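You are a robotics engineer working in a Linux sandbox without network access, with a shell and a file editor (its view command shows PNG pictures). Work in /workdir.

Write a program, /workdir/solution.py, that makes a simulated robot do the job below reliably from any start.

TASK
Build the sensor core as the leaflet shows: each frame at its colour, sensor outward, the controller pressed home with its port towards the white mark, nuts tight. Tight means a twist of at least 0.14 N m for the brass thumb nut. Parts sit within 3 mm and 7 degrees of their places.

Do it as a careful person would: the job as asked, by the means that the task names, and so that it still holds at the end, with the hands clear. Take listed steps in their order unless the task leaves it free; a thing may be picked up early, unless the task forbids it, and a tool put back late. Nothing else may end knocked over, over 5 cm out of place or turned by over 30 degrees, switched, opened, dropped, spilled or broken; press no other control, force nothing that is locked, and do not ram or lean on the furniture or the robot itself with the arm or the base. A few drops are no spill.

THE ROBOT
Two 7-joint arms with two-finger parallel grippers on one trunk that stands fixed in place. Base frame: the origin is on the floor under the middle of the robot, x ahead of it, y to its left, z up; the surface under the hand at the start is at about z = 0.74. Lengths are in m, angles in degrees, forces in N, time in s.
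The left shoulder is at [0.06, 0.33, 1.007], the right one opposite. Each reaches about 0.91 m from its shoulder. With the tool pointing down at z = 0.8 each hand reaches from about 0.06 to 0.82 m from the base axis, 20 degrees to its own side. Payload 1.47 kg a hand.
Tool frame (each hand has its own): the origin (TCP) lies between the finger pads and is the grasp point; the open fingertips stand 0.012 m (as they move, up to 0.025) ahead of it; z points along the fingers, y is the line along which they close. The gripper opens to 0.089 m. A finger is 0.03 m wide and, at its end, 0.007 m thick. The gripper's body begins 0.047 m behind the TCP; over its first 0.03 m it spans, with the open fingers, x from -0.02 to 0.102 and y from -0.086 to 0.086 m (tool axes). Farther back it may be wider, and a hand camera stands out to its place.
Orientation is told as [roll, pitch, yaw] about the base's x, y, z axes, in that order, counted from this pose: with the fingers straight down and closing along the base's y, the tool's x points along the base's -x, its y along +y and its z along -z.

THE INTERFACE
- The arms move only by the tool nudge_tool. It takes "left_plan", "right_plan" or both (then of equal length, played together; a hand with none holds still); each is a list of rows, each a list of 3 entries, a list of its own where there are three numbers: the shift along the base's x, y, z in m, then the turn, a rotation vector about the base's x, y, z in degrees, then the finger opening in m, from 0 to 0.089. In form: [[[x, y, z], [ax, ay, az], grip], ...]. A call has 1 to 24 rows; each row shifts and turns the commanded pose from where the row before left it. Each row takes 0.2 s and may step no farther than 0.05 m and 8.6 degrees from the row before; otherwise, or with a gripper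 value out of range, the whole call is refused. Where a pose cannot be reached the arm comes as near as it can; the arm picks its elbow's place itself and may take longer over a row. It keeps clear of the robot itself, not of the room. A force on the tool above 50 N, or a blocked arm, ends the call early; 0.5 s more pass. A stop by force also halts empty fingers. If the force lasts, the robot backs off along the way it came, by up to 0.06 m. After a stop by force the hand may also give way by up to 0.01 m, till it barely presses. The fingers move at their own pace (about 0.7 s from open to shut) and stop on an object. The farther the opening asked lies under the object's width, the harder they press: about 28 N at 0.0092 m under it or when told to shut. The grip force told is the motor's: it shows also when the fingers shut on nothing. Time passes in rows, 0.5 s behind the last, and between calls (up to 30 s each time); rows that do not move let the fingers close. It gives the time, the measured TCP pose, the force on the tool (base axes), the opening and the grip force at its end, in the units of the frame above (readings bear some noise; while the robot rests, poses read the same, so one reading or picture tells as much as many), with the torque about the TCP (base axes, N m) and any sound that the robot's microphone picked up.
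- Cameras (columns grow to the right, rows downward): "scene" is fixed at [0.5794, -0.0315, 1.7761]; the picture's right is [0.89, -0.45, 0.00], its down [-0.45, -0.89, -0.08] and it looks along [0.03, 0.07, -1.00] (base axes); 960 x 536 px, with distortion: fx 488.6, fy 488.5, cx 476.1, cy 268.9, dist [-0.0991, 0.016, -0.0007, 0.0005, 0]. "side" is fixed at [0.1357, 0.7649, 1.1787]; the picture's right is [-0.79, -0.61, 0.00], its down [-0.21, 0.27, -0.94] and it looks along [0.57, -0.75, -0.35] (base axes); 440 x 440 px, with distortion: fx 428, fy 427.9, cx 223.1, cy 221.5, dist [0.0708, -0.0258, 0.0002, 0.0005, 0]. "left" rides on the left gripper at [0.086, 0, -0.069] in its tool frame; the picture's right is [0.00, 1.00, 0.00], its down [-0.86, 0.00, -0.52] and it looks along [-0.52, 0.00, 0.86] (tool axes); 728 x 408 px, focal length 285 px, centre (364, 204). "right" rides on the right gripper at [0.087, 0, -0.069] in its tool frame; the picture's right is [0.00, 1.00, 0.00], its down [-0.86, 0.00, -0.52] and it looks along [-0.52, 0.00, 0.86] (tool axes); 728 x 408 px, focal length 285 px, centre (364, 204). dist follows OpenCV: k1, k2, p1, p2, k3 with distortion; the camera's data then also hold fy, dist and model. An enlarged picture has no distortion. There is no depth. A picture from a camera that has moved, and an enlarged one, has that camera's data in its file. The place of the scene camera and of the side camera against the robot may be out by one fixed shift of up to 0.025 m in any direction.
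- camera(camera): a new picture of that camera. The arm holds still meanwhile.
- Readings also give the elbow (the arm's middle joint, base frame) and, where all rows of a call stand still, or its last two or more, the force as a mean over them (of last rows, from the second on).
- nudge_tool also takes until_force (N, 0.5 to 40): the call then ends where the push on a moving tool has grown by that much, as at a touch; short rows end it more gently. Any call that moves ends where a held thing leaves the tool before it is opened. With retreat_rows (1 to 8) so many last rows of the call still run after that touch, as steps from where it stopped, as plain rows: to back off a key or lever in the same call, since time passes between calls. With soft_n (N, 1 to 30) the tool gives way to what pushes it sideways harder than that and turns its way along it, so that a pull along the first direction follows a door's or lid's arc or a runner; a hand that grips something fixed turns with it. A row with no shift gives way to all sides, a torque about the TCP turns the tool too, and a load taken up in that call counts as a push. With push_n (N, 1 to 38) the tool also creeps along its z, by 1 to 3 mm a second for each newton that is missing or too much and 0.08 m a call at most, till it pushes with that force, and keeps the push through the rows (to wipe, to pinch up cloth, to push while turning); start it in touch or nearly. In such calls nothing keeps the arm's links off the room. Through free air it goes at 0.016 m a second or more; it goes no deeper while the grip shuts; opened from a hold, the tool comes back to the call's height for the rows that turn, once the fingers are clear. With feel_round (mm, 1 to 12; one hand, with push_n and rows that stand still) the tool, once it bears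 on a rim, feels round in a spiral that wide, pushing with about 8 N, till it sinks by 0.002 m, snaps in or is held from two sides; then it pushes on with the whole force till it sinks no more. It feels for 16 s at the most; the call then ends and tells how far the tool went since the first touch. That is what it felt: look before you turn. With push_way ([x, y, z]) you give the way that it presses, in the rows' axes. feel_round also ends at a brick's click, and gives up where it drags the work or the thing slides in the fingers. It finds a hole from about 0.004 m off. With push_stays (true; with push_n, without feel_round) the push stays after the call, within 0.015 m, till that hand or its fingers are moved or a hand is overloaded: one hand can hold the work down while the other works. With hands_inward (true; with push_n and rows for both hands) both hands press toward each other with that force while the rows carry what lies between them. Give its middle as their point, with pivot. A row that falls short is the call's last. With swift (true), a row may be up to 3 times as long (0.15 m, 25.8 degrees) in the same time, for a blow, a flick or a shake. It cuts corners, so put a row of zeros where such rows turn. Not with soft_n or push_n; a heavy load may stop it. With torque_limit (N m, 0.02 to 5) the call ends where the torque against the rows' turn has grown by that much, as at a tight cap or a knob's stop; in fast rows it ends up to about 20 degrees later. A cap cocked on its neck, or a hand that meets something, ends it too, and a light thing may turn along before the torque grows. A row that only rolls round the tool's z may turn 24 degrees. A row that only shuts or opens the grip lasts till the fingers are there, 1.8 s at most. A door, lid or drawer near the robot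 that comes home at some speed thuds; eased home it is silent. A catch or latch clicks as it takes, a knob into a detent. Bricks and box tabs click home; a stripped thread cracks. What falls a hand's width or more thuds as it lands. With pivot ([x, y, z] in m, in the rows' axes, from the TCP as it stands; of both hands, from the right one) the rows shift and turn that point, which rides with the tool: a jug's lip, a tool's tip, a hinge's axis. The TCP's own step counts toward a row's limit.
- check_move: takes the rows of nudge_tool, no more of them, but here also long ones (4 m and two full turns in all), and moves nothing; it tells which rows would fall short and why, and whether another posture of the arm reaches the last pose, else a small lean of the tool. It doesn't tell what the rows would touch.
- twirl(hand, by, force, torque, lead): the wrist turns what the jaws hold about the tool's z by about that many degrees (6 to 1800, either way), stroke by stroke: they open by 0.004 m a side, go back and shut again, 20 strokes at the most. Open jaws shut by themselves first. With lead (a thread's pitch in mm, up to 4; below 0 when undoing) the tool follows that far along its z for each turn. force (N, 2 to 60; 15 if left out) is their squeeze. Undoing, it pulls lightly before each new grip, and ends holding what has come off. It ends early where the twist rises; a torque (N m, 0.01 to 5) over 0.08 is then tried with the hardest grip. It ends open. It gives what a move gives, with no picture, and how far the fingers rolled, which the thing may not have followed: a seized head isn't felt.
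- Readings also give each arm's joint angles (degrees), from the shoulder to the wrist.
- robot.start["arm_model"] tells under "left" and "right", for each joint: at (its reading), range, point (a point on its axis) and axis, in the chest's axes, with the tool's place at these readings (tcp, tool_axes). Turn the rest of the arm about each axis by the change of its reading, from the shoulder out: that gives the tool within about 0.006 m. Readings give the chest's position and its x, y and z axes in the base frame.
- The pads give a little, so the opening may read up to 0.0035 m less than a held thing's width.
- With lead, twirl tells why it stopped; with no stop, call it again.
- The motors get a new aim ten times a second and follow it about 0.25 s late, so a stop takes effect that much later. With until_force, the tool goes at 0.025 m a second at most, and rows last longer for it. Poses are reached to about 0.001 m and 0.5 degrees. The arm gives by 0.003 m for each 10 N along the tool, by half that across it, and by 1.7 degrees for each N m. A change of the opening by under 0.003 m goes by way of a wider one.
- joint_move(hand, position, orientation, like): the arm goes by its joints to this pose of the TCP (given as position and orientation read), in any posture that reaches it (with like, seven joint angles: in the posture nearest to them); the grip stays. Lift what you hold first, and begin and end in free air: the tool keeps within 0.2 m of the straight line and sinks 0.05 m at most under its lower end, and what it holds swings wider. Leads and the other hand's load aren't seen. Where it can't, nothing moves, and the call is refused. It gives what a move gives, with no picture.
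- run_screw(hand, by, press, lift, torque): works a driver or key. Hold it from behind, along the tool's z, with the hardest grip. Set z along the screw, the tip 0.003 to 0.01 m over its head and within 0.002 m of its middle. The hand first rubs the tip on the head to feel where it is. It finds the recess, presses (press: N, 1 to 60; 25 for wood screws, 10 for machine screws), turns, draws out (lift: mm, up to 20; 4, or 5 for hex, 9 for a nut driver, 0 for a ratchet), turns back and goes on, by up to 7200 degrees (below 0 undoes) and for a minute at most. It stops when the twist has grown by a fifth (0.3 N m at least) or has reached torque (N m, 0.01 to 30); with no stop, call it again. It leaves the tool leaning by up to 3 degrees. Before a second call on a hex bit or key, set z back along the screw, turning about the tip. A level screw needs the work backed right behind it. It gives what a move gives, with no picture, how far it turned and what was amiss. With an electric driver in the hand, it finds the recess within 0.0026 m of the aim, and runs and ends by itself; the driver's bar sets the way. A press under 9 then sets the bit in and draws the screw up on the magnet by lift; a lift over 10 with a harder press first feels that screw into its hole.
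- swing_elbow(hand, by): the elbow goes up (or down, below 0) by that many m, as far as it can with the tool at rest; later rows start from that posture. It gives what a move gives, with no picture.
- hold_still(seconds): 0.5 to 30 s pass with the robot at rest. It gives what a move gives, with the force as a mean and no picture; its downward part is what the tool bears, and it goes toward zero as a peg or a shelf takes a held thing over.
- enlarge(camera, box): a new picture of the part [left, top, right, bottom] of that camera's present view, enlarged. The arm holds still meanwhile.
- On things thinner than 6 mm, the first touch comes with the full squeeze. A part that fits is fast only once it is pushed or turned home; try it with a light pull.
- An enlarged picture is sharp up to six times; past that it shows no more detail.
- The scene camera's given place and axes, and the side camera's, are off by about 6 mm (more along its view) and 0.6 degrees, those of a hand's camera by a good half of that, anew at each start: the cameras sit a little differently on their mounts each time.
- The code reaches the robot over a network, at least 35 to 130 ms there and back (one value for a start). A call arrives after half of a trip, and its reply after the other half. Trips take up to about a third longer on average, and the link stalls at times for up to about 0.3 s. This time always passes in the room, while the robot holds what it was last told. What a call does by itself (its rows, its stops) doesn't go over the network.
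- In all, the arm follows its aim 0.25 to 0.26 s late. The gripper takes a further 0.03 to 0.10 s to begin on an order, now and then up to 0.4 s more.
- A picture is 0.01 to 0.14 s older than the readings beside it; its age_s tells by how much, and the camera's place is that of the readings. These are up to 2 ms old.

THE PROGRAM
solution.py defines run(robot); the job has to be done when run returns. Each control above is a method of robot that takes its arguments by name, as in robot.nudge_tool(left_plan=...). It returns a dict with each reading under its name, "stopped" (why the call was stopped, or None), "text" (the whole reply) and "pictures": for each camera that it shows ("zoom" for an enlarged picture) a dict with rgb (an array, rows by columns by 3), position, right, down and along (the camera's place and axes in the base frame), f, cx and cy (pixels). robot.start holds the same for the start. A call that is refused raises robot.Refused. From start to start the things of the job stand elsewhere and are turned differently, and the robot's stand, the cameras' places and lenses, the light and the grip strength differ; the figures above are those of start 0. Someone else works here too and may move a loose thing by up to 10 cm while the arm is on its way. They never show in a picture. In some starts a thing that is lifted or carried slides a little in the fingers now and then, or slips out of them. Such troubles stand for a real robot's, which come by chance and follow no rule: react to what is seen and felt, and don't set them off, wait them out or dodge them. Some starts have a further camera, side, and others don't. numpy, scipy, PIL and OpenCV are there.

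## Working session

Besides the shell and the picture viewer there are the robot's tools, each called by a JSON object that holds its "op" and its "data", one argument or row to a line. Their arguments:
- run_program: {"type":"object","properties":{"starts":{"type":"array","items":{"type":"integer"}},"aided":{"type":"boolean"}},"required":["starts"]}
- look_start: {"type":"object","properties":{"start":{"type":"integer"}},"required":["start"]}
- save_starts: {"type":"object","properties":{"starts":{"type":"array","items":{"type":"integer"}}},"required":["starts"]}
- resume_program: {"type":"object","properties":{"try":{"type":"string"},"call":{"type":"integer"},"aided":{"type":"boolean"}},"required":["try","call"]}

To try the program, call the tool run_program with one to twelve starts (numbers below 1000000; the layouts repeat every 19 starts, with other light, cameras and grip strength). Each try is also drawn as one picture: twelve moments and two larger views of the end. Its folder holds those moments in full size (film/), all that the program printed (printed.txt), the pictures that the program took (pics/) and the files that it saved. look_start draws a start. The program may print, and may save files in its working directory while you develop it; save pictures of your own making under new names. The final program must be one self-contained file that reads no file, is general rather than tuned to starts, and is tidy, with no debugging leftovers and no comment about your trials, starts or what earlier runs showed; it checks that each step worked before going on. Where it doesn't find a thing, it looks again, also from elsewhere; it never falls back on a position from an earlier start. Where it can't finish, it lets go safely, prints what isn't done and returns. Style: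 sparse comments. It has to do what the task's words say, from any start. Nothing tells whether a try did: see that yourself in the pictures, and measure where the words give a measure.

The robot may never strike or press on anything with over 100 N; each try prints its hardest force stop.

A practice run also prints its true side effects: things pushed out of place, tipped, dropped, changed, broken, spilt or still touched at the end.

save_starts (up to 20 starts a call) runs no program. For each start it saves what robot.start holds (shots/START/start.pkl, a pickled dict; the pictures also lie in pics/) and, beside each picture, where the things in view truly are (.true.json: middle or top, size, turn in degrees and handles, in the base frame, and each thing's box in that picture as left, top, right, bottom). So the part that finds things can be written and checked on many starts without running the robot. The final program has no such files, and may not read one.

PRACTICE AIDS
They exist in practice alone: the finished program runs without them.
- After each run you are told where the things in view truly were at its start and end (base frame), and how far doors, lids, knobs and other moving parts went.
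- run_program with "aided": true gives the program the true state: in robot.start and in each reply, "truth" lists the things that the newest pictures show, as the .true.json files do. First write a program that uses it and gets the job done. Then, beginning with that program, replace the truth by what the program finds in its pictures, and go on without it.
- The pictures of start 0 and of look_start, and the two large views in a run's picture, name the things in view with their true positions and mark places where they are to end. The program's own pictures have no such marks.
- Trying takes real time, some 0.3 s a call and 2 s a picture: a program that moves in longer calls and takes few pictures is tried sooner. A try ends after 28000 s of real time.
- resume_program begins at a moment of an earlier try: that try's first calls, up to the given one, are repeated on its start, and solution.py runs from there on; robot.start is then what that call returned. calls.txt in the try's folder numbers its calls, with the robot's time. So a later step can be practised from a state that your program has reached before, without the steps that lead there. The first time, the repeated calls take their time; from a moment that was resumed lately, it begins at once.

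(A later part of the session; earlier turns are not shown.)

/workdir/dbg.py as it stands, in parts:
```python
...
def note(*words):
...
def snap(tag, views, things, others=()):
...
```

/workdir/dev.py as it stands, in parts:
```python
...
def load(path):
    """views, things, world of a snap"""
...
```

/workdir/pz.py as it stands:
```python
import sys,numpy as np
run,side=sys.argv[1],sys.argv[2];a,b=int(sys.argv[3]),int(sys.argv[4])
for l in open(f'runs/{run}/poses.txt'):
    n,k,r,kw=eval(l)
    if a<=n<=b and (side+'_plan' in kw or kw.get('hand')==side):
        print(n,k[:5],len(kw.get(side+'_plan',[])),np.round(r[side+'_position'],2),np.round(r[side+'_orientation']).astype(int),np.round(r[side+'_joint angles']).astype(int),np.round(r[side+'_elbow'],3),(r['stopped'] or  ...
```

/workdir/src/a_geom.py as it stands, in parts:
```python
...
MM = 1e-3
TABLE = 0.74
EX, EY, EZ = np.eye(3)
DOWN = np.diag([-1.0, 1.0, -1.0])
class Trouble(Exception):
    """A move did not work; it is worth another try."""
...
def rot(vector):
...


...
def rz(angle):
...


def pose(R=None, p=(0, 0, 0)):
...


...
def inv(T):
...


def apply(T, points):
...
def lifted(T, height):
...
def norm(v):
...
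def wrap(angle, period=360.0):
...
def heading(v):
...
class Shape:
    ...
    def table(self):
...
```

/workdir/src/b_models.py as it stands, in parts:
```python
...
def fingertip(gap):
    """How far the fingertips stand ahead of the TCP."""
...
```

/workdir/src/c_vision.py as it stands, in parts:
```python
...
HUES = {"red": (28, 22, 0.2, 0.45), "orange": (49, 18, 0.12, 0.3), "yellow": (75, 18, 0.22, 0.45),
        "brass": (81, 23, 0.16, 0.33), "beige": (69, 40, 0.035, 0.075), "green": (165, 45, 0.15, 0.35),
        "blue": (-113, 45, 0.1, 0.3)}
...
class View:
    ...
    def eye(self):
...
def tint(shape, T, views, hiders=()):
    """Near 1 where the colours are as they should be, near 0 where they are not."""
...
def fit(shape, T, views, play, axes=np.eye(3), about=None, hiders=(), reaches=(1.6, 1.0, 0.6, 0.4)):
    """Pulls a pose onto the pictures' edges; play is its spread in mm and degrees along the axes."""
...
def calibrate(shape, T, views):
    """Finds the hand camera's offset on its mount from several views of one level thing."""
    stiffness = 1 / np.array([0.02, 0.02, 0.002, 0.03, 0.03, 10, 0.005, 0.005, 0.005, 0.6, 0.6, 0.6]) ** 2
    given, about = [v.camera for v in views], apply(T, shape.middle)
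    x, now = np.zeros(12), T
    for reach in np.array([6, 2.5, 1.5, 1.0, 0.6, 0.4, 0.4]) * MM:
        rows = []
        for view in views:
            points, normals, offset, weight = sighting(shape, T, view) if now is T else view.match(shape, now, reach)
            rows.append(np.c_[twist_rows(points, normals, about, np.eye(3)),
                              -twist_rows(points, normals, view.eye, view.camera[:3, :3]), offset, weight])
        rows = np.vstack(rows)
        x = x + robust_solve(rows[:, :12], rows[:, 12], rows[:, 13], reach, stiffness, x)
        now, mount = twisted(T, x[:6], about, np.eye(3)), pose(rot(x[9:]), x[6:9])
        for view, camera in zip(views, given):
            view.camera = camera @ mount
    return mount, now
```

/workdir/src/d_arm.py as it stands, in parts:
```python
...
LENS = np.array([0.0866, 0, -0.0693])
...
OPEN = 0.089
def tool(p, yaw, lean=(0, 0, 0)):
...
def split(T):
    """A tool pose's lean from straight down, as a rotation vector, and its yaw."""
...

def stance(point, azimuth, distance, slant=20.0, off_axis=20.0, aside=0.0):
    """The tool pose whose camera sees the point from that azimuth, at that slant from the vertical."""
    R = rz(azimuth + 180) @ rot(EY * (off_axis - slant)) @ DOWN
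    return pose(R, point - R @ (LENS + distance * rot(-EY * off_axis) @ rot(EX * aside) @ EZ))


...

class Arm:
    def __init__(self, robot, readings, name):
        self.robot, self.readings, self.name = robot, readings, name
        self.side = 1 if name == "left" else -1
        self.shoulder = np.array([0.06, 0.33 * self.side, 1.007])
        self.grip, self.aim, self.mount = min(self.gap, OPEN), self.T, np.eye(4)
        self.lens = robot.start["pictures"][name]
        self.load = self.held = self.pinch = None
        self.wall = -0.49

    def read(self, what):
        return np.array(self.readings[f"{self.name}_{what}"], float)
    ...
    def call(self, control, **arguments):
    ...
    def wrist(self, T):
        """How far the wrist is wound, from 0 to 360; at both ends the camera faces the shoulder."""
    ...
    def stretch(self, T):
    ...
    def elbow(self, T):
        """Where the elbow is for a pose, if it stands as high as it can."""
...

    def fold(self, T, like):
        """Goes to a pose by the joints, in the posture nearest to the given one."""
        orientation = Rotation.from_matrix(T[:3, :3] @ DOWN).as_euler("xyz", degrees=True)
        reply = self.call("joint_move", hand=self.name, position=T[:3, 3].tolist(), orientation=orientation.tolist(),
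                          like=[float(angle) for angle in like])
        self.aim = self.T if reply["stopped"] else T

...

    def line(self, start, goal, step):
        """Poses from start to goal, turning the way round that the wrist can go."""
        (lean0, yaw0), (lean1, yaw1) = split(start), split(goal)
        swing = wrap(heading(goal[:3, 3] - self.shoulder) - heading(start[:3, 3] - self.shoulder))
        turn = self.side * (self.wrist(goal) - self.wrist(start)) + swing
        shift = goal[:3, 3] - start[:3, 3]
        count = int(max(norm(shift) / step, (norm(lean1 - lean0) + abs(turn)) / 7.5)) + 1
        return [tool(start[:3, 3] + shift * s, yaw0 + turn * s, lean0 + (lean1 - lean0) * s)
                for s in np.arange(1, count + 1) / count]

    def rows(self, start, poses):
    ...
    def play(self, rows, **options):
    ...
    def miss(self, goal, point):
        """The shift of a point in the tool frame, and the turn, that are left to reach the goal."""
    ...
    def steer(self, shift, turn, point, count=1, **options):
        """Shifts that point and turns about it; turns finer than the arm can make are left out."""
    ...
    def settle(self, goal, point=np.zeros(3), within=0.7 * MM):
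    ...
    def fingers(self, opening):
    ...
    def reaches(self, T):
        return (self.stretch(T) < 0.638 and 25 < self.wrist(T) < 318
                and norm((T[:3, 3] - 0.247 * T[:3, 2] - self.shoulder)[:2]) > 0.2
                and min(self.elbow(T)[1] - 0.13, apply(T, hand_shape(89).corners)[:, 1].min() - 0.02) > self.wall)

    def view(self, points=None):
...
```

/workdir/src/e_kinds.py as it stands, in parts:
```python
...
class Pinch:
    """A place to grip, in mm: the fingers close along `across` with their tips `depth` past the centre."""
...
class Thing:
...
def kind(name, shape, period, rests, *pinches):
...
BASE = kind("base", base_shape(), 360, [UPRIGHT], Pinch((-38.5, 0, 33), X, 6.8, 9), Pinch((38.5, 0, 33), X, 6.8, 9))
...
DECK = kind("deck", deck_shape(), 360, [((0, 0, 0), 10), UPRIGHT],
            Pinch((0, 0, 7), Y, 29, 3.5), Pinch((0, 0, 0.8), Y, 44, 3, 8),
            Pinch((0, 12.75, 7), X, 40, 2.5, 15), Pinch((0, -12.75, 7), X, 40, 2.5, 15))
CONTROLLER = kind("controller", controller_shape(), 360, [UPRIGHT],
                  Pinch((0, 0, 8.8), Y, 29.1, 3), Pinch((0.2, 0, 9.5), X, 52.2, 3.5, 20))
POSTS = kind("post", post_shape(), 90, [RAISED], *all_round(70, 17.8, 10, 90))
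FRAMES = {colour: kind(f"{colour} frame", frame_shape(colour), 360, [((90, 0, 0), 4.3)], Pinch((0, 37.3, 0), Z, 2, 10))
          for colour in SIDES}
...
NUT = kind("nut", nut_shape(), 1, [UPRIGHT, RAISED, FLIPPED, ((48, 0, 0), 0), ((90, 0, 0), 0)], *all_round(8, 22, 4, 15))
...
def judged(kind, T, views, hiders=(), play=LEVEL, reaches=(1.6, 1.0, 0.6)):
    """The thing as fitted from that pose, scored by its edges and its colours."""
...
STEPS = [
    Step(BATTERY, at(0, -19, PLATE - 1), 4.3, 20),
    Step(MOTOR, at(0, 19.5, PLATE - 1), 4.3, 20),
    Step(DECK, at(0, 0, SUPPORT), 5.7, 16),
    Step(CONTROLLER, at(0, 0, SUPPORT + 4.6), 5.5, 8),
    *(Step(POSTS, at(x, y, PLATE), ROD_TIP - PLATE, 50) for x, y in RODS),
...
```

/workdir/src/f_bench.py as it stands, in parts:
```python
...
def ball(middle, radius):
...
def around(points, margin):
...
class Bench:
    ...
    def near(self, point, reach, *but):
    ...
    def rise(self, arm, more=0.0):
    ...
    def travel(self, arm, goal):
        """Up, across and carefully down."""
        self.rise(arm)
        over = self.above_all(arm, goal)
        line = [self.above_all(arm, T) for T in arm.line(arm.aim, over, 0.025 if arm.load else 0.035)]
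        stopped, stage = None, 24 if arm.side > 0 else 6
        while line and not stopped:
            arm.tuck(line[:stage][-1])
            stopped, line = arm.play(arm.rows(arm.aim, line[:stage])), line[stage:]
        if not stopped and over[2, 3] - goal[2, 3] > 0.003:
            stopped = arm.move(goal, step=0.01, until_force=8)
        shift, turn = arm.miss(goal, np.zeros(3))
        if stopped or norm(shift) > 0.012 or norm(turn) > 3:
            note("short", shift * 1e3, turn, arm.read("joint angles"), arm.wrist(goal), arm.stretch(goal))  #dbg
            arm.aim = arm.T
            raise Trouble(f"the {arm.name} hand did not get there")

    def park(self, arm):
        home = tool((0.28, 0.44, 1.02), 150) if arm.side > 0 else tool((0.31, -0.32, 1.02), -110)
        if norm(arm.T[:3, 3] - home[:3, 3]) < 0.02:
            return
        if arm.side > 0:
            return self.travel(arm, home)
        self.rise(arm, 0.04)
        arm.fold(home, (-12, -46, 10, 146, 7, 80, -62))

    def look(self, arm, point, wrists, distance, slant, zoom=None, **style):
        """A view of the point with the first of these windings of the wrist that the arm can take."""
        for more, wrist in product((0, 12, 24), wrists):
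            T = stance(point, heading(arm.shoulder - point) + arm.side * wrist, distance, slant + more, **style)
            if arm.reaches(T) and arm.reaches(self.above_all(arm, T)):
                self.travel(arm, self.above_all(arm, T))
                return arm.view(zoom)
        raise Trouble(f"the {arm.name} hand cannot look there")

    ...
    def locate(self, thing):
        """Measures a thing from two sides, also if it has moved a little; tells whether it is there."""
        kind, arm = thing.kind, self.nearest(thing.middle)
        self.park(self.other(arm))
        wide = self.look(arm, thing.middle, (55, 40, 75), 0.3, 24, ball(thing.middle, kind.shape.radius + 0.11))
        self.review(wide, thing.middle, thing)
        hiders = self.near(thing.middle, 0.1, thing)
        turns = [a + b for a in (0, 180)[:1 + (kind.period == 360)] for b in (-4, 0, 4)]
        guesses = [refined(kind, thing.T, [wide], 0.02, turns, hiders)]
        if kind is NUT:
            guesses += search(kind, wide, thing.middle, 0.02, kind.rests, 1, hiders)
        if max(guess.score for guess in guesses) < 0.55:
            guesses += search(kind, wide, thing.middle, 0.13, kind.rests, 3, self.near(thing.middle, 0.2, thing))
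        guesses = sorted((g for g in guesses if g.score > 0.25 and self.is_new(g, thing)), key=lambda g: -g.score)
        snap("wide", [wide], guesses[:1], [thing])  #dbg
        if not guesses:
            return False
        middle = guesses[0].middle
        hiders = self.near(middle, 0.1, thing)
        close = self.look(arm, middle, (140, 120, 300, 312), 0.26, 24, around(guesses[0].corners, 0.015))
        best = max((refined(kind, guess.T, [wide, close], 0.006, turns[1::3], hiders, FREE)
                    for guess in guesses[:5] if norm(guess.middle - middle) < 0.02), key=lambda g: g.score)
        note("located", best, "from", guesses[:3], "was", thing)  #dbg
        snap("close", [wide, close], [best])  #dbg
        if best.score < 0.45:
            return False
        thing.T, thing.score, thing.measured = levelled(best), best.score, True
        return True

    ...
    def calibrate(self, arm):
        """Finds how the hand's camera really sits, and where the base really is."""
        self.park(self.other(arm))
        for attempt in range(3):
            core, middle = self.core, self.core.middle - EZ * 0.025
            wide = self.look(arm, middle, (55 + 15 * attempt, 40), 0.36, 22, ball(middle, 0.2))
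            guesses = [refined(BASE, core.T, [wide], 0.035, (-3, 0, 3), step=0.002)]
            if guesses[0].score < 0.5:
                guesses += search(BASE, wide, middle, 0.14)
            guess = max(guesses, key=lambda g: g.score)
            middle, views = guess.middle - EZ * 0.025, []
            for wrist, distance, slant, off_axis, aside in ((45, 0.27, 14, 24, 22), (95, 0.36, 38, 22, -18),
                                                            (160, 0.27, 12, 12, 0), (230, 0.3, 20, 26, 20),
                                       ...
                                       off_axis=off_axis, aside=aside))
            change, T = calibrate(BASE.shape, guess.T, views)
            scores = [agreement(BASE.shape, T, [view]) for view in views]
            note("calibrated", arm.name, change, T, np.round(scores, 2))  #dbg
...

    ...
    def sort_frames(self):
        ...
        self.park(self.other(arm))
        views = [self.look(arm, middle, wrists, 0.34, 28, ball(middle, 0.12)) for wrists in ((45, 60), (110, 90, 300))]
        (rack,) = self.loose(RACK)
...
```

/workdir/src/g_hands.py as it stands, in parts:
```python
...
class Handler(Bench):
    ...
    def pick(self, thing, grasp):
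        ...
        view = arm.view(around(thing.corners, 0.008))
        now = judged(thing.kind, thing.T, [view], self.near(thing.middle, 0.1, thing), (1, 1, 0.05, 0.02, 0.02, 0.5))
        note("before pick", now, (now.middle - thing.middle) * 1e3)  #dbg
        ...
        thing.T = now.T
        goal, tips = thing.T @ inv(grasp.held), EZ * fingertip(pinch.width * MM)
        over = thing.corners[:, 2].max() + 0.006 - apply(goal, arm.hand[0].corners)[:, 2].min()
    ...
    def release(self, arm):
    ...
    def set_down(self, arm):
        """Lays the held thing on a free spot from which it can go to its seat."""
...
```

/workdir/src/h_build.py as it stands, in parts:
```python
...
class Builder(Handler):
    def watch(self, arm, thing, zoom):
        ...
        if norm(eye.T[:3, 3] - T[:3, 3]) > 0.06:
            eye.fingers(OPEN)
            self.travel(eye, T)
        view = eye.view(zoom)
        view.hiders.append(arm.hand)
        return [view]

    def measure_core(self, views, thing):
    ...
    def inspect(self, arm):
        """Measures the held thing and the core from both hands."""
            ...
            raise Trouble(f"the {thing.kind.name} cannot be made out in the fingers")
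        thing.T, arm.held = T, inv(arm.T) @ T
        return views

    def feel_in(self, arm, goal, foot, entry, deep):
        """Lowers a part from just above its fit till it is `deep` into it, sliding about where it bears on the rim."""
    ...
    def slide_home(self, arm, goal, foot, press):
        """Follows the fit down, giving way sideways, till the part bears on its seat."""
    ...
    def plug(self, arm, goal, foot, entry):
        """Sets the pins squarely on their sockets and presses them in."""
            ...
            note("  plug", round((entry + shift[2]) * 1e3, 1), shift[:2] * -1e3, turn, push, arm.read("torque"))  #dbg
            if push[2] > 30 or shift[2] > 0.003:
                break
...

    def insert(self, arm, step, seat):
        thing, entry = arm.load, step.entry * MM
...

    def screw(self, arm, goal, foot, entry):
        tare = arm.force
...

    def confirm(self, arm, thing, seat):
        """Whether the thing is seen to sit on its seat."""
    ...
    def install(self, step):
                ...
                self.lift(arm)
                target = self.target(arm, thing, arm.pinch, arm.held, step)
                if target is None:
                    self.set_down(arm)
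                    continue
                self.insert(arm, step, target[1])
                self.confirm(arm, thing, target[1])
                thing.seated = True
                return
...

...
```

View /workdir/v/a.jpg

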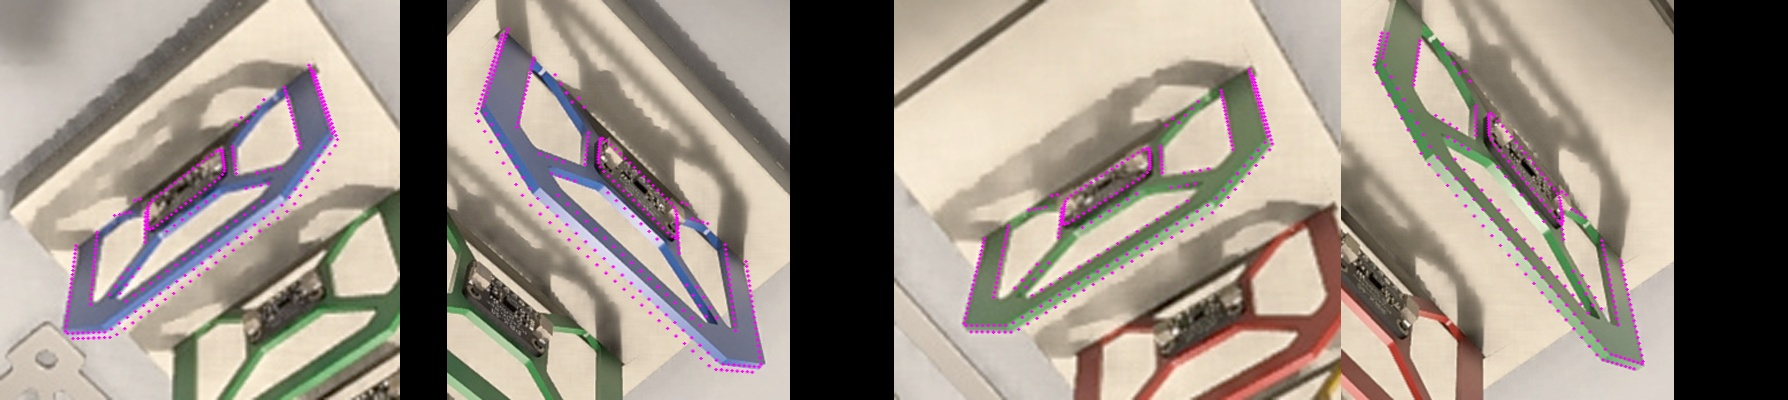

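```bash
cd /workdir
python3 - <<'E'
p='src/c_vision.py'; s=open(p).read()
s=s.replace('"green": (165, 45, 0.15, 0.35)','"green": (160, 47, 0.12, 0.3)')
s=s.replace("[0.02, 0.02, 0.002, 0.03, 0.03, 10,","[0.02, 0.02, 2e-5, 0.003, 0.003, 10,")
open(p,'w').write(s)

p='src/e_kinds.py'; s=open(p).read()
s=s.replace("Y, 29.1, 3), Pinch((0.2, 0, 9.5), X, 52.2, 3.5, 20))","Y, 29.1, 4), Pinch((0.2, 0, 9.5), X, 52.2, 4.5, 20))")
open(p,'w').write(s)

p='src/d_arm.py'; s=open(p).read()
s=s.replace('''        self.wall = -0.49
''','''        self.wall = -0.49
        self.home, self.avoid = HOMES[self.side], footprint(HOMES[-self.side])
''')
s=s.replace('''def stance(''','''def footprint(T):
    """Where the tool and its camera stand over the table."""
    return apply(T, [-0.1 * EZ, LENS])[:, :2]


def stance(''')
s=s.replace('''class Arm:''','''HOMES = {1: tool((0.27, 0.46, 1.02), 70), -1: tool((0.31, -0.32, 1.02), -38)}


class Arm:''')
a=s.index('    def fold(self'); b=s.index('    def line(self')
s=s[:a]+'''    def fold(self, T, swivel=3.0):
        """Goes to a pose by the joints, with the elbow up and turned inward by that much."""
        azimuth = -self.side * heading(T[:3, 3] - 0.247 * T[:3, 2] - self.shoulder)
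        orientation = Rotation.from_matrix(T[:3, :3] @ DOWN).as_euler("xyz", degrees=True)
        like = [azimuth - swivel, 0, swivel, 110, 0, 70, self.wrist(T) - 180]
        try:
            reply = self.call("joint_move", hand=self.name, position=T[:3, 3].tolist(),
                              orientation=orientation.tolist(), like=like)
        except self.robot.Refused as why:
            note("refused", why)  #dbg
            return False
        self.aim = self.T if reply["stopped"] else T
        return not reply["stopped"]

    def tuck(self, goal):
        """Turns the elbow upright again where it has drifted, and sooner near the wall."""
        if abs(self.read("joint angles")[2] - 3) > (7 if self.elbow(goal)[1] < -0.3 else 22):
            self.fold(self.aim)

'''+s[b:]
s=s.replace('''.min() - 0.02) > self.wall)''','''.min() - 0.02) > self.wall
                and (np.linalg.norm(footprint(T)[:, None] - self.avoid, axis=-1) > [[0.21, 0.18], [0.18, 0.15]]).all())''')
open(p,'w').write(s)

p='src/f_bench.py'; s=open(p).read()
s=s.replace('''        stopped, stage = None, 24 if arm.side > 0 else 6
        while line and not stopped:
            arm.tuck(line[:stage][-1])
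            stopped, line = arm.play(arm.rows(arm.aim, line[:stage])), line[stage:]
''','''        stopped = None
        while line and not stopped:
            stage = 6 if min(arm.elbow(T)[1] for T in line) < -0.3 else 12
            arm.tuck(line[:stage][-1])
            stopped, line = arm.play(arm.rows(arm.aim, line[:stage])), line[stage:]
''')
a=s.index('    def park(self'); b=s.index('    def look(self')
s=s[:a]+'''    def park(self, arm):
        if norm(arm.T[:3, 3] - arm.home[:3, 3]) > 0.02:
            self.rise(arm, 0.04)
            if not arm.fold(arm.home, 10):
                self.travel(arm, arm.home)

'''+s[b:]
s=s.replace('''        wide = self.look(arm, thing.middle, (55, 40, 75), 0.3, 24, ball''','''        slant = 44 if kind in FRAMES.values() and abs(thing.T[2, 2]) < 0.5 else 24
        wide = self.look(arm, thing.middle, (55, 40, 75), 0.3, slant, ball''')
s=s.replace("0.26, 24, around(guesses[0].corners, 0.015))","0.26, slant, around(guesses[0].corners, 0.015))")
s=s.replace("wrists, 0.34, 28, ball(middle, 0.12))","wrists, 0.34, 36, ball(middle, 0.12))")
s=s.replace("            change, T = calibrate(BASE.shape, guess.T, views)","            change, T = calibrate(BASE.shape, pose(rz(heading(guess.T[:3, 0])), (*guess.T[:2, 3], TABLE)), views)")
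s=s.replace('''arm.wrist(goal), arm.stretch(goal))  #dbg''','''arm.wrist(goal), arm.stretch(goal), arm.readings["text"][:200])  #dbg''')
open(p,'w').write(s)

p='src/g_hands.py'; s=open(p).read()
a=s.index('        now = judged(thing.kind'); b=s.index('        goal, tips =')
s=s[:a]+'''        score, T = fit(thing.kind.shape, thing.T, [view], (1, 1, 0.05, 0.02, 0.02, 0.5),
                       hiders=self.near(thing.middle, 0.1, thing))
        note("before pick", score, (T - thing.T)[:3, 3] * 1e3)  #dbg
        snap("pick", [view], [Thing(thing.kind, T)])  #dbg
        if score < 0.3:
            raise Trouble(f"the {thing.kind.name} is no longer where it was")
        thing.T = T
'''+s[b:]
open(p,'w').write(s)

p='src/h_build.py'; s=open(p).read()
s=s.replace('''            eye.fingers(OPEN)
            self.travel(eye, T)
''','''            eye.fingers(OPEN)
            try:
                self.travel(eye, T)
            except Trouble:
                return []
''')
s=s.replace('''        thing.T, arm.held = T, inv(arm.T) @ T
        return views
''','''        if thing.kind in FRAMES.values():
            T = max(T, T @ pose(rot(EY * 180)), key=lambda P: tint(shape, P, views, hiders) + 0.1 * (P is T))
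        thing.T, arm.held = T, inv(arm.T) @ T
        for other in self.things:
            if thing.kind is CONTROLLER and other.kind is DECK:
                other.T = judged(DECK, other.T, views, [thing.body, self.core.body]).T

    def bring(self, arm, step):
        """Carries the held part over its seat and returns the seat; None if it cannot go there as it is held."""
        for _ in range(3):
            target, held = self.target(arm, arm.load, arm.pinch, arm.held, step), arm.held
            if target is None:
                return None
            self.travel(arm, lifted(self.core.T @ target[1] @ inv(held), step.entry * MM + 0.016))
            self.inspect(arm)
            corners = arm.load.kind.shape.corners
            if np.abs(apply(held, corners) - apply(arm.held, corners)).max() < 0.004:
                return target[1]
        raise Trouble(f"the {arm.load.kind.name} keeps shifting in the fingers")
''')
a=s.index('    def insert(self'); b=s.index('    def screw(self')
s=s[:a]+'''    def press(self, arm, seat):
        """Presses the controller home with shut fingers."""
        tips = EZ * fingertip(0)
        yaw = min((heading(seat[:3, 0]) + a for a in (0, 180)), key=lambda yaw: abs(wrap(yaw - split(arm.T)[1])))
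        goal = tool(apply(seat, np.array([-3, 0, 12.7]) * MM) + tips, yaw)
        arm.fingers(0)
        self.travel(arm, lifted(goal, 0.012))
        arm.settle(lifted(goal, 0.007), tips, 0.001)
        tare = arm.force
        for _ in range(14):
            shift, turn = arm.miss(goal, tips)
            push = arm.force - tare
            note("  press", shift * -1e3, push)  #dbg
            if push[2] > 24:
                break
            arm.steer(0.1 * MM * push * (1, 1, 0) - EZ * 0.003, turn, tips, 2)
        arm.steer(EZ * 0.03, np.zeros(3), tips, 4)
        self.rise(arm)
        arm.fingers(0.05)

    def insert(self, arm, step, seat):
        thing, entry, place = arm.load, step.entry * MM, self.core.T @ seat
        if thing.kind is CONTROLLER:
            place = next(other.T for other in self.things if other.kind is DECK) @ inv(STEPS[2].seat) @ seat
        goal = place @ inv(arm.held)
        foot = apply(arm.held, (0, -0.03, 0) if thing.kind in FRAMES.values() else np.zeros(3))
        arm.steer(*arm.miss(lifted(goal, entry + 0.003), foot), foot, 4, until_force=6)
        arm.settle(lifted(goal, entry + 0.002), foot)
        if thing.kind is NUT:
            self.screw(arm, goal, foot, entry)
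        elif thing.kind is CONTROLLER:
            self.plug(arm, goal, foot, entry)
            self.release(arm)
            self.press(arm, place)
        else:
            self.feel_in(arm, goal, foot, entry, min(0.003, entry - 0.001))
            self.slide_home(arm, goal, foot, 6)
            self.release(arm)

'''+s[b:]
s=s.replace("if push[2] > 30 or shift[2] > 0.003:","if push[2] > 15 or shift[2] > 0.001:")
s=s.replace('''                target = self.target(arm, thing, arm.pinch, arm.held, step)
                if target is None:
                    self.set_down(arm)
                    continue
                self.insert(arm, step, target[1])
                self.confirm(arm, thing, target[1])
''','''                seat = self.bring(arm, step)
                if seat is None:
                    self.set_down(arm)
                    continue
                self.insert(arm, step, seat)
                if not self.confirm(arm, thing, seat):
                    print("UNCONFIRMED", thing.kind.name)  #dbg
''')
open(p,'w').write(s)
E
./mk
```

```text
(no output)
```

{"op": "run_program", "data": {
  "starts": [3,8,9]
}}

```text
start 3: the program ran to its end; ended at 1923 s after 1252 calls; force stops 0; side effects: none; picture: runs/017_start3/film.png
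truly, at the start (base frame, m): core base middle [0.423, 0.124, 0.793], turned -79.0 degrees; yellow sensor frame middle [0.512, 0.404, 0.786], turned -2.0 degrees; red sensor frame middle [0.51, 0.36, 0.786], turned -2.0 degrees; green sensor frame middle [0.508, 0.316, 0.786], turned -2.0 degrees; blue sensor frame middle [0.507, 0.272, 0.786], turned -2.0 degrees; black corner post middle [0.581, -0.089, 0.79], turned -93.0 degrees; black corner post middle [0.578, -0.137, 0.79], turned -93.0 degrees; black corner post middle [0.576, -0.185, 0.79], turned -93.0 degrees; black corner post middle [0.574, -0.233, 0.79], turned -93.0 degrees; orange battery pack middle [0.481, -0.004, 0.748], turned -117.0 degrees; drive motor middle [0.557, 0.072, 0.753], turned -57.0 degrees; green deck board middle [0.732, -0.13, 0.755], turned -86.0 degrees; top frame middle [0.64, 0.347, 0.755], turned -91.0 degrees; brass thumb nut middle [0.421, -0.112, 0.746], turned -81.0 degrees; brass thumb nut middle [0.357, -0.077, 0.746], turned 173.0 degrees; brass thumb nut middle [0.416, -0.329, 0.746], turned -73.0 degrees
truly, at the end (base frame, m): core base middle [0.425, 0.124, 0.793], turned -78.0 degrees; yellow sensor frame middle [0.435, 0.076, 0.79], turned 12.0 degrees; red sensor frame middle [0.381, 0.116, 0.79], turned 102.0 degrees; green sensor frame middle [0.469, 0.133, 0.79], turned -78.0 degrees; blue sensor frame middle [0.415, 0.172, 0.79], turned -169.0 degrees; black corner post middle [0.481, 0.087, 0.79], turned 101.0 degrees; black corner post middle [0.462, 0.179, 0.79], turned 102.0 degrees; black corner post middle [0.37, 0.161, 0.79], turned 103.0 degrees; black corner post middle [0.388, 0.069, 0.79], turned -80.0 degrees; orange battery pack middle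 [0.406, 0.12, 0.756], turned -78.0 degrees; drive motor middle [0.444, 0.127, 0.761], turned 101.0 degrees; green deck board middle [0.425, 0.124, 0.785], turned -78.0 degrees; top frame middle [0.424, 0.124, 0.847], turned 102.0 degrees; brass thumb nut middle [0.559, -0.001, 0.746], turned 79.0 degrees; brass thumb nut middle [0.357, -0.077, 0.746], turned 173.0 degrees; brass thumb nut middle [0.416, -0.329, 0.746], turned -73.0 degrees
Trying again: the base is no longer where it was
Trying again: the base is no longer where it was
Trying again: the base is no longer where it was
Trying again: the base is no longer where it was
Trying again: the base is no longer where it was
Not done: the nut is not in its place

start 8: the program ran to its end; ended at 8 s after 4 calls; force stops 0; side effects: none; picture: runs/017_start8/film.png
truly, at the start (base frame, m): core base middle [0.445, 0.084, 0.793], turned 137.0 degrees; yellow sensor frame middle [0.452, 0.378, 0.786], turned -26.0 degrees; red sensor frame middle [0.433, 0.339, 0.786], turned -26.0 degrees; green sensor frame middle [0.414, 0.299, 0.786], turned -26.0 degrees; blue sensor frame middle [0.394, 0.26, 0.786], turned -26.0 degrees; black corner post middle [0.571, -0.045, 0.79], turned -86.0 degrees; black corner post middle [0.574, -0.093, 0.79], turned -86.0 degrees; black corner post middle [0.577, -0.141, 0.79], turned -86.0 degrees; black corner post middle [0.58, -0.188, 0.79], turned -86.0 degrees; orange battery pack middle [0.717, -0.033, 0.748], turned -39.0 degrees; drive motor middle [0.554, 0.51, 0.753], turned -77.0 degrees; green deck board middle [0.69, -0.139, 0.755], turned -64.0 degrees; top frame middle [0.652, 0.298, 0.755], turned -93.0 degrees; brass thumb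 nut middle [0.406, -0.115, 0.746], turned 28.0 degrees; brass thumb nut middle [0.392, -0.054, 0.746], turned -27.0 degrees; brass thumb nut middle [0.536, -0.136, 0.754], turned 162.0 degrees
truly, at the end (base frame, m): core base middle [0.445, 0.084, 0.793], turned 137.0 degrees; yellow sensor frame middle [0.452, 0.378, 0.786], turned -26.0 degrees; red sensor frame middle [0.433, 0.339, 0.786], turned -26.0 degrees; green sensor frame middle [0.414, 0.299, 0.786], turned -26.0 degrees; blue sensor frame middle [0.394, 0.26, 0.786], turned -26.0 degrees; black corner post middle [0.571, -0.045, 0.79], turned -86.0 degrees; black corner post middle [0.574, -0.093, 0.79], turned -86.0 degrees; black corner post middle [0.577, -0.141, 0.79], turned -86.0 degrees; black corner post middle [0.58, -0.188, 0.79], turned -86.0 degrees; orange battery pack middle [0.717, -0.033, 0.748], turned -39.0 degrees; drive motor middle [0.554, 0.51, 0.753], turned -77.0 degrees; green deck board middle [0.69, -0.139, 0.755], turned -64.0 degrees; top frame middle [0.652, 0.298, 0.755], turned -93.0 degrees; brass thumb nut middle [0.406, -0.115, 0.746], turned 28.0 degrees; brass thumb nut middle [0.392, -0.054, 0.746], turned -27.0 degrees; brass thumb nut middle [0.536, -0.136, 0.754], turned 162.0 degrees
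Not done: the right hand did not get there

start 9: the program ran to its end; ended at 2290 s after 1292 calls; force stops 0; side effects: none; picture: runs/017_start9/film.png
truly, at the start (base frame, m): core base middle [0.568, 0.082, 0.793], turned 17.0 degrees; yellow sensor frame middle [0.595, 0.348, 0.786], turned -16.0 degrees; red sensor frame middle [0.583, 0.306, 0.786], turned -16.0 degrees; green sensor frame middle [0.57, 0.264, 0.786], turned -16.0 degrees; blue sensor frame middle [0.558, 0.222, 0.786], turned -16.0 degrees; black corner post middle [0.629, -0.147, 0.79], turned -87.0 degrees; black corner post middle [0.632, -0.195, 0.79], turned -87.0 degrees; black corner post middle [0.635, -0.243, 0.79], turned -87.0 degrees; black corner post middle [0.638, -0.291, 0.79], turned -87.0 degrees; orange battery pack middle [0.767, 0.164, 0.748], turned -41.0 degrees; drive motor middle [0.578, 0.471, 0.753], turned 88.0 degrees; green deck board middle [0.716, -0.146, 0.755], turned -86.0 degrees; top frame middle [0.743, 0.345, 0.755], turned 14.0 degrees; brass thumb nut middle [0.683, -0.011, 0.746], turned -148.0 degrees; brass thumb nut middle [0.589, -0.128, 0.754], turned 121.0 degrees; brass thumb nut middle [0.394, -0.136, 0.746], turned 176.0 degrees
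truly, at the end (base frame, m): core base middle [0.538, 0.051, 0.793], turned 18.0 degrees; yellow sensor frame middle [0.585, 0.066, 0.79], turned 107.0 degrees; red sensor frame middle [0.553, 0.004, 0.79], turned 17.0 degrees; green sensor frame middle [0.523, 0.098, 0.79], turned -162.0 degrees; blue sensor frame middle [0.491, 0.037, 0.79], turned -73.0 degrees; black corner post middle [0.568, 0.111, 0.79], turned -164.0 degrees; black corner post middle [0.479, 0.082, 0.79], turned -163.0 degrees; black corner post middle [0.597, 0.021, 0.79], turned -160.0 degrees; black corner post middle [0.507, -0.008, 0.79], turned -163.0 degrees; orange battery pack middle [0.544, 0.033, 0.756], turned 18.0 degrees; drive motor middle [0.532, 0.07, 0.761], turned 18.0 degrees; green deck board middle [0.538, 0.052, 0.785], turned 18.0 degrees; top frame middle [0.538, 0.051, 0.847], turned 18.0 degrees; brass thumb nut middle [0.479, 0.082, 0.841], turned -151.0 degrees; brass thumb nut middle [0.48, -0.1, 0.746], turned 123.0 degrees; brass thumb nut middle [0.44, -0.04, 0.746], turned 97.0 degrees
UNCONFIRMED yellow frame
UNCONFIRMED nut
Trying again: the base is no longer where it was
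Trying again: the base is no longer where it was
Trying again: the base is no longer where it was
Trying again: the base is no longer where it was
Trying again: the base is no longer where it was
Not done: the nut is not in its place
```

```bash
cd /workdir; cut -c1-420 runs/017_start8/log.txt; python3 pz.py 017_start8 right 0 5; sed -n '/step nut/,$p' runs/017_start9/log.txt | cut -c1-520 | grep -v -e '^left' -e '^right' -e '^chest' -e '^time' | head -40; grep -h -e 'core <' runs/017_start9/log.txt | sed 's/.* s0/0/' | cut -c1-4 | tr '\n' ' '; grep -h -e 'confirm <' runs/017_start9/log.txt | cut -c1-140
```

```text
8 #4 stop right stopped in row 6 (right hand): the arm was blocked (forearm on something outside); the commanded pose is now the measured one [-0.10 0.80 -0.40]
8 #4 short [-22.2 -25.7 -4.5] [-0.03 -0.22 -6.3] [8.7 -40.7 -0.90 142.1 -0.60 78.9 -140.3] 40.3 0.313 time: 8.2
left_position: [0.27, 0.4602, 1.02]
left_orientation: [-0.1, 0.1, 70.0]
left_ft_force: [-0.2, 0.5, -0.2]
left_torque: [-0.01, -0.01, 0.01]
left_finger_gap: 0.0887
left_grip_force: 0.0
left_j
2 joint 0 [ 0.43 -0.17  1.05] [ 0  1 -4] [  53  -16  -27  118   -6   78 -147] [ 0.056 -0.373  1.302] was blocked (forearm on something outside); the commanded po
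3 joint 0 [ 0.43 -0.17  1.05] [ 1  1 -4] [  22  -14    1  118    1   77 -154] [ 0.038 -0.338  1.306] 
4 nudge 6 [ 0.33 -0.29  1.02] [  0   0 -32] [   9  -41   -1  142   -1   79 -140] [-0.089 -0.355  1.264]  the arm was blocked (forearm on something outside); the com
1374 #971 ==== step nut
1392 #981   snap k080_wide
1397 #985 located <nut (487.5,-300.7,740.6|-0.2 t0.6) s0.90> from [<nut (487.6,-300.6,740.0|1.0) s0.89> <nut (487.6,-300.6,740.0|3.4) s0.88> <nut (488.5,-301.7,752.2|-0.1 t180.0) s0.73>] was <nut (484.1,-310.5,740.0|0.2) s0.92>
1397 #985   snap k081_close
1397 #985 grasp right 48 w22 (482.5,-300.6,769.6|-0.2 t180.0) 1938
1412 #990 before pick 0.79 [-0.32 -0.06 0.00]
1412 #990   snap k082_pick
1422 #995 at grasp [0.00 -0.00 0.00] [0.00 -0.00 -0.03] [-0.10 -0.40 -0.30]
1423 #996 gripped 21.4 [0.00 0.60 0.10]
1427 #998 lifted 21.4 [-0.10 -0.60 -1.2]
1445 #1009 core <base (537.6,50.4,739.9|16.8 t1.8) s0.78> [-0.07 0.13 0.00]
1445 #1009 in hand 0.71 [0.38 -0.15 -0.17] [0.03 -1.6 0.03]
1445 #1009   snap k083_held
1449 #1011   nut -2.5 [0.32 -0.07] [-0.14 -0.29 0.08] [0.00 0.00 0.00]
1450 #1012   nut -1.7 [0.69 0.79] [-0.06 -0.35 0.08] [-0.30 -0.80 0.30]
1450 #1013   nut -0.9 [-0.56 0.19] [0.13 0.15 0.10] [1.1 -0.90 0.90]
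1451 #1014   nut 1 [-0.36 -0.01] [0.13 0.15 0.10] [0.70 0.00 -0.70]
1452 #1015   nut 1.8 [-0.56 0.09] [0.13 0.15 0.10] [0.30 -0.50 0.30]
1453 #1016   nut 3.1 [0.60 -0.38] [0.07 0.07 0.10] [0.40 -1.1 0.20]
1454 #1017   nut 3.9 [0.00 0.03] [-0.15 0.28 0.10] [0.20 -1.1 -0.50]
1454 #1018   nut 3.8 [0.04 0.07] [-0.23 0.35 0.10] [-0.20 -1.5 2.1]
1455 #1019   nut 4 [0.04 -0.01] [-0.29 0.13 0.19] [-1.5 -2.6 3.6]
1456 #1020   nut 4 [0.04 -0.01] [-0.29 0.13 0.19] [-2.1 -2.6 4.7]
1514 #1021 twirl [-5.0 -4.0 -3.6] [-0.35 -0.36 -0.02] 174 None time: 1514.5
stops so far: 1
fingers rolled: 900.0
strokes: 7
1573 #1022 twirl [-4.1 -4.8 -1.8] [-0.54 -1.1 0.46] 174 None time: 1573.0
stops so far: 1
fingers rolled: 900.0
strokes: 7
1610 #1023 twirl [-6.0 -2.9 -0.87] [-0.77 -2.0 37.4] 211 the twist at the wrist rose to the torque asked for time: 1610.0
stops so far: 1
fingers rolled: 379.0
strokes: 5
stopped: the twist at the wrist rose to the torque asked for
1616 #1030 core <base (538.1,51.7,739.9|17.5 t3.1) s0.76> [0.49 1.3 0.00]
1616 #1030 confirm <nut (569.2,110.8,835.2|47.8 t5.4) s0.77> [-0.01 -0.08 0.28] [-0.22 -0.65 0.29]
1616 #1030   snap k084_confirm
1616 #1030 ==== step nut
0.84 0.87 0.84 0.85 0.82 0.86 0.88 0.88 0.86 0.84 0.84 0.84 0.86 0.84 0.87 0.80 0.86 0.83 0.86 0.85 0.85 0.83 0.80 0.79 0.77 0.82 0.78 0.76 0.70 0.67 0.00 0.00 0.00 0.00 0.00 242 #149 confirm <battery (543.7,32.0,747.4|16.6 t1.3) s0.81> [0.63 -0.05 0.04] [0.17 -1.3 -0.09]
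324 #207 confirm <motor (532.5,68.8,746.8|16.7 t0.2) s0.71> [0.10 -0.32 -0.50] [-0.23 -0.01 0.02]
409 #264 confirm <deck (537.8,50.4,779.9|16.6 t0.1) s0.86> [-0.14 -0.02 -0.27] [-0.08 -0.14 -0.15]
520 #346 confirm <controller (538.0,50.6,783.0|16.7 t2.3) s0.58> [0.35 0.29 -1.7] [-0.03 -2.3 0.04]
664 #445 confirm <post (569.3,109.4,747.7|17.2 t0.2) s0.65> [0.18 0.63 -0.65] [0.23 -0.03 0.41]
747 #505 confirm <post (479.7,82.1,747.5|-72.3 t0.1) s0.66> [-0.32 0.38 -0.91] [0.06 0.10 0.88]
834 #572 confirm <post (506.5,-8.0,747.5|15.9 t0.2) s0.64> [0.09 0.05 -0.88] [-0.15 0.14 -0.89]
921 #637 confirm <post (596.1,19.3,747.8|16.7 t0.4) s0.65> [-0.08 0.35 -0.52] [-0.33 0.23 0.02]
1012 #702 confirm <blue frame (493.1,37.4,790.1|-73.5 t89.9) s0.74> [-0.52 0.21 -0.47] [-0.07 -0.24 -0.36]
1100 #769 confirm <green frame (524.9,94.8,790.4|-163.8 t90.3) s0.54> [-0.35 0.62 -0.62] [0.36 -0.51 0.29]
1186 #835 confirm <red frame (551.4,4.7,790.6|16.7 t89.4) s0.52> [0.08 0.79 0.75] [-0.63 -0.10 0.11]
1279 #905 confirm <yellow frame (582.6,63.3,790.8|106.7 t90.6) s0.00> [-0.22 0.99 -0.41] [0.57 0.08 -0.47]
1374 #971 confirm <top frame (538.1,50.0,831.9|106.7 t0.1) s0.50> [-0.38 -0.30 -0.41] [0.09 0.04 -0.01]
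1616 #1030 confirm <nut (569.2,110.8,835.2|47.8 t5.4) s0.77> [-0.01 -0.08 0.28] [-0.22 -0.65 0.29]
1858 #1086 confirm <nut (478.8,81.7,834.8|19.6 t16.4) s0.73> [0.12 1.6 3.0] [-3.5 1.3 -0.18]
```

```bash
cd /workdir && ls -l --time-style=+%T runs/017_start9 | awk '{print $6,$7}' | grep -E 'k001|k0[1-9]0.*jpg|solution|film.png|printed|log' ; ls -ld --time-style=+%T runs/01[2-7]* | awk '{print $6,$7}'; nproc; python3 - <<'E'
import collections
t=collections.Counter();n=collections.Counter();last=0;lk=None
for l in open('runs/017_start9/calls.txt'):
    w=l.split()
    if len(w)<4 or not w[0].isdigit(): continue
    t[w[3]]+=float(w[1])-last;n[w[3]]+=1;last=float(w[1])
print(t,n)
E
sed -n '/step nut/,$p' runs/017_start9/log.txt | grep -v -e '^left' -e '^right' -e '^chest' -e '^time' -e '^st' -e '^fin' -e snap | cut -c1-150 | sed -n '22,48p'
```

```text
00:00:00 film.png
20:17:42 k001_overview.pkl
20:21:25 k010_held.jpg
20:24:43 k020_held.jpg
20:28:54 k030_wide.jpg
20:34:01 k040_wide.jpg
20:43:25 k050_wide.jpg
20:54:09 k060_wide.jpg
21:05:19 k070_wide.jpg
21:09:49 k080_wide.jpg
21:29:42 k090_wide.jpg
21:38:22 log.txt
21:38:27 printed.txt
20:17:22 solution.py
19:16:17 runs/012_start3
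19:16:49 runs/012_start5
19:25:43 runs/012_start7
19:14:03 runs/012_start9
19:37:47 runs/013_start7
19:46:51 runs/014_start3
19:46:53 runs/014_start5
19:42:34 runs/014_start8
19:42:35 runs/014_start9
20:12:40 runs/015_start3
19:49:57 runs/015_start8
19:58:10 runs/015_start9
20:15:21 runs/016_start8
21:27:05 runs/017_start3
20:17:42 runs/017_start8
21:39:41 runs/017_start9
2
Counter({'nudge_tool': 1606.6000000000004, 'twirl': 307.4000000000001, 'joint_move': 194.20000000000076, 'hold_still': 168.0000000000008, 'enlarge': 14.099999999998127}) Counter({'nudge_tool': 881, 'enlarge': 166, 'hold_still': 154, 'joint_move': 85, 'twirl': 6})
1610 #1023 twirl [-6.0 -2.9 -0.87] [-0.77 -2.0 37.4] 211 the twist at the wrist rose to the torque asked for time: 1610.0
1616 #1030 core <base (538.1,51.7,739.9|17.5 t3.1) s0.76> [0.49 1.3 0.00]
1616 #1030 confirm <nut (569.2,110.8,835.2|47.8 t5.4) s0.77> [-0.01 -0.08 0.28] [-0.22 -0.65 0.29]
1616 #1030 ==== step nut
1642 #1042 located <nut (682.3,-11.3,740.7|2.6 t1.0) s0.90> from [<nut (682.5,-11.3,740.0|3.4) s0.87> <nut (682.5,-11.3,740.0|-0.9) s0.86> <nut (683.9
1642 #1042 grasp right 56 w22 (678.1,-13.9,769.7|32.6 t180.0) 1851
1658 #1047 before pick 0.795 [0.04 -0.14 0.00]
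1667 #1051 at grasp [-0.00 -0.00 0.00] [0.14 -0.03 0.19] [0.50 -0.50 -0.70]
1668 #1052 gripped 21.8 [0.40 0.40 0.50]
1672 #1054 lifted 21.8 [0.60 0.20 0.10]
1688 #1064 core <base (538.2,51.7,739.9|17.7 t5.3) s0.70> [0.11 -0.00 -0.00]
1688 #1064 in hand 0.63 [0.15 -0.00 0.46] [0.00 1.6 -0.00]
1692 #1067   nut -1.8 [-0.23 -0.56] [-0.00 0.03 0.02] [0.00 0.00 0.00]
1692 #1068   nut -0.4 [-0.13 -0.26] [-0.00 0.03 0.02] [0.80 0.60 -0.50]
1693 #1069   nut 0.2 [0.20 -0.42] [-0.08 0.10 0.02] [0.40 1.6 0.50]
1694 #1070   nut 1.5 [-0.33 0.84] [-0.00 0.03 0.02] [1.1 1.4 -0.40]
1695 #1071   nut 2.6 [-0.13 0.74] [-0.00 0.03 0.02] [0.00 0.90 -0.40]
1696 #1072   nut 3.4 [-0.14 0.52] [-0.15 0.03 -0.07] [-1.9 2.5 0.90]
1696 #1073   nut 3.4 [-0.24 0.52] [-0.15 0.03 -0.07] [-1.7 3.1 1.00]
1697 #1074   nut 3.4 [-0.21 0.56] [-0.22 0.09 -0.07] [-2.0 1.7 1.7]
1698 #1075   nut 3.4 [-0.17 0.49] [-0.29 0.16 -0.07] [-0.80 3.9 3.2]
1699 #1076   nut 3.4 [-0.17 0.49] [-0.29 0.16 -0.07] [-2.7 3.3 4.8]
1749 #1077 twirl [4.0 3.8 -4.7] [-3.1 -3.8 -179.6] -2.68 None time: 1749.3
1808 #1078 twirl [4.1 4.0 -3.3] [-3.4 -3.9 -179.4] -2.5 None time: 1807.6
1852 #1079 twirl [-3.9 -1.1 -2.6] [0.80 0.28 32.4] 209 the twist at the wrist rose to the torque asked for time: 1852.2
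1858 #1086 core <base (537.5,51.1,739.9|18.6 t9.2) s0.67> [-0.70 -0.62 -0.00]
1858 #1086 confirm <nut (478.8,81.7,834.8|19.6 t16.4) s0.73> [0.12 1.6 3.0] [-3.5 1.3 -0.18]
```

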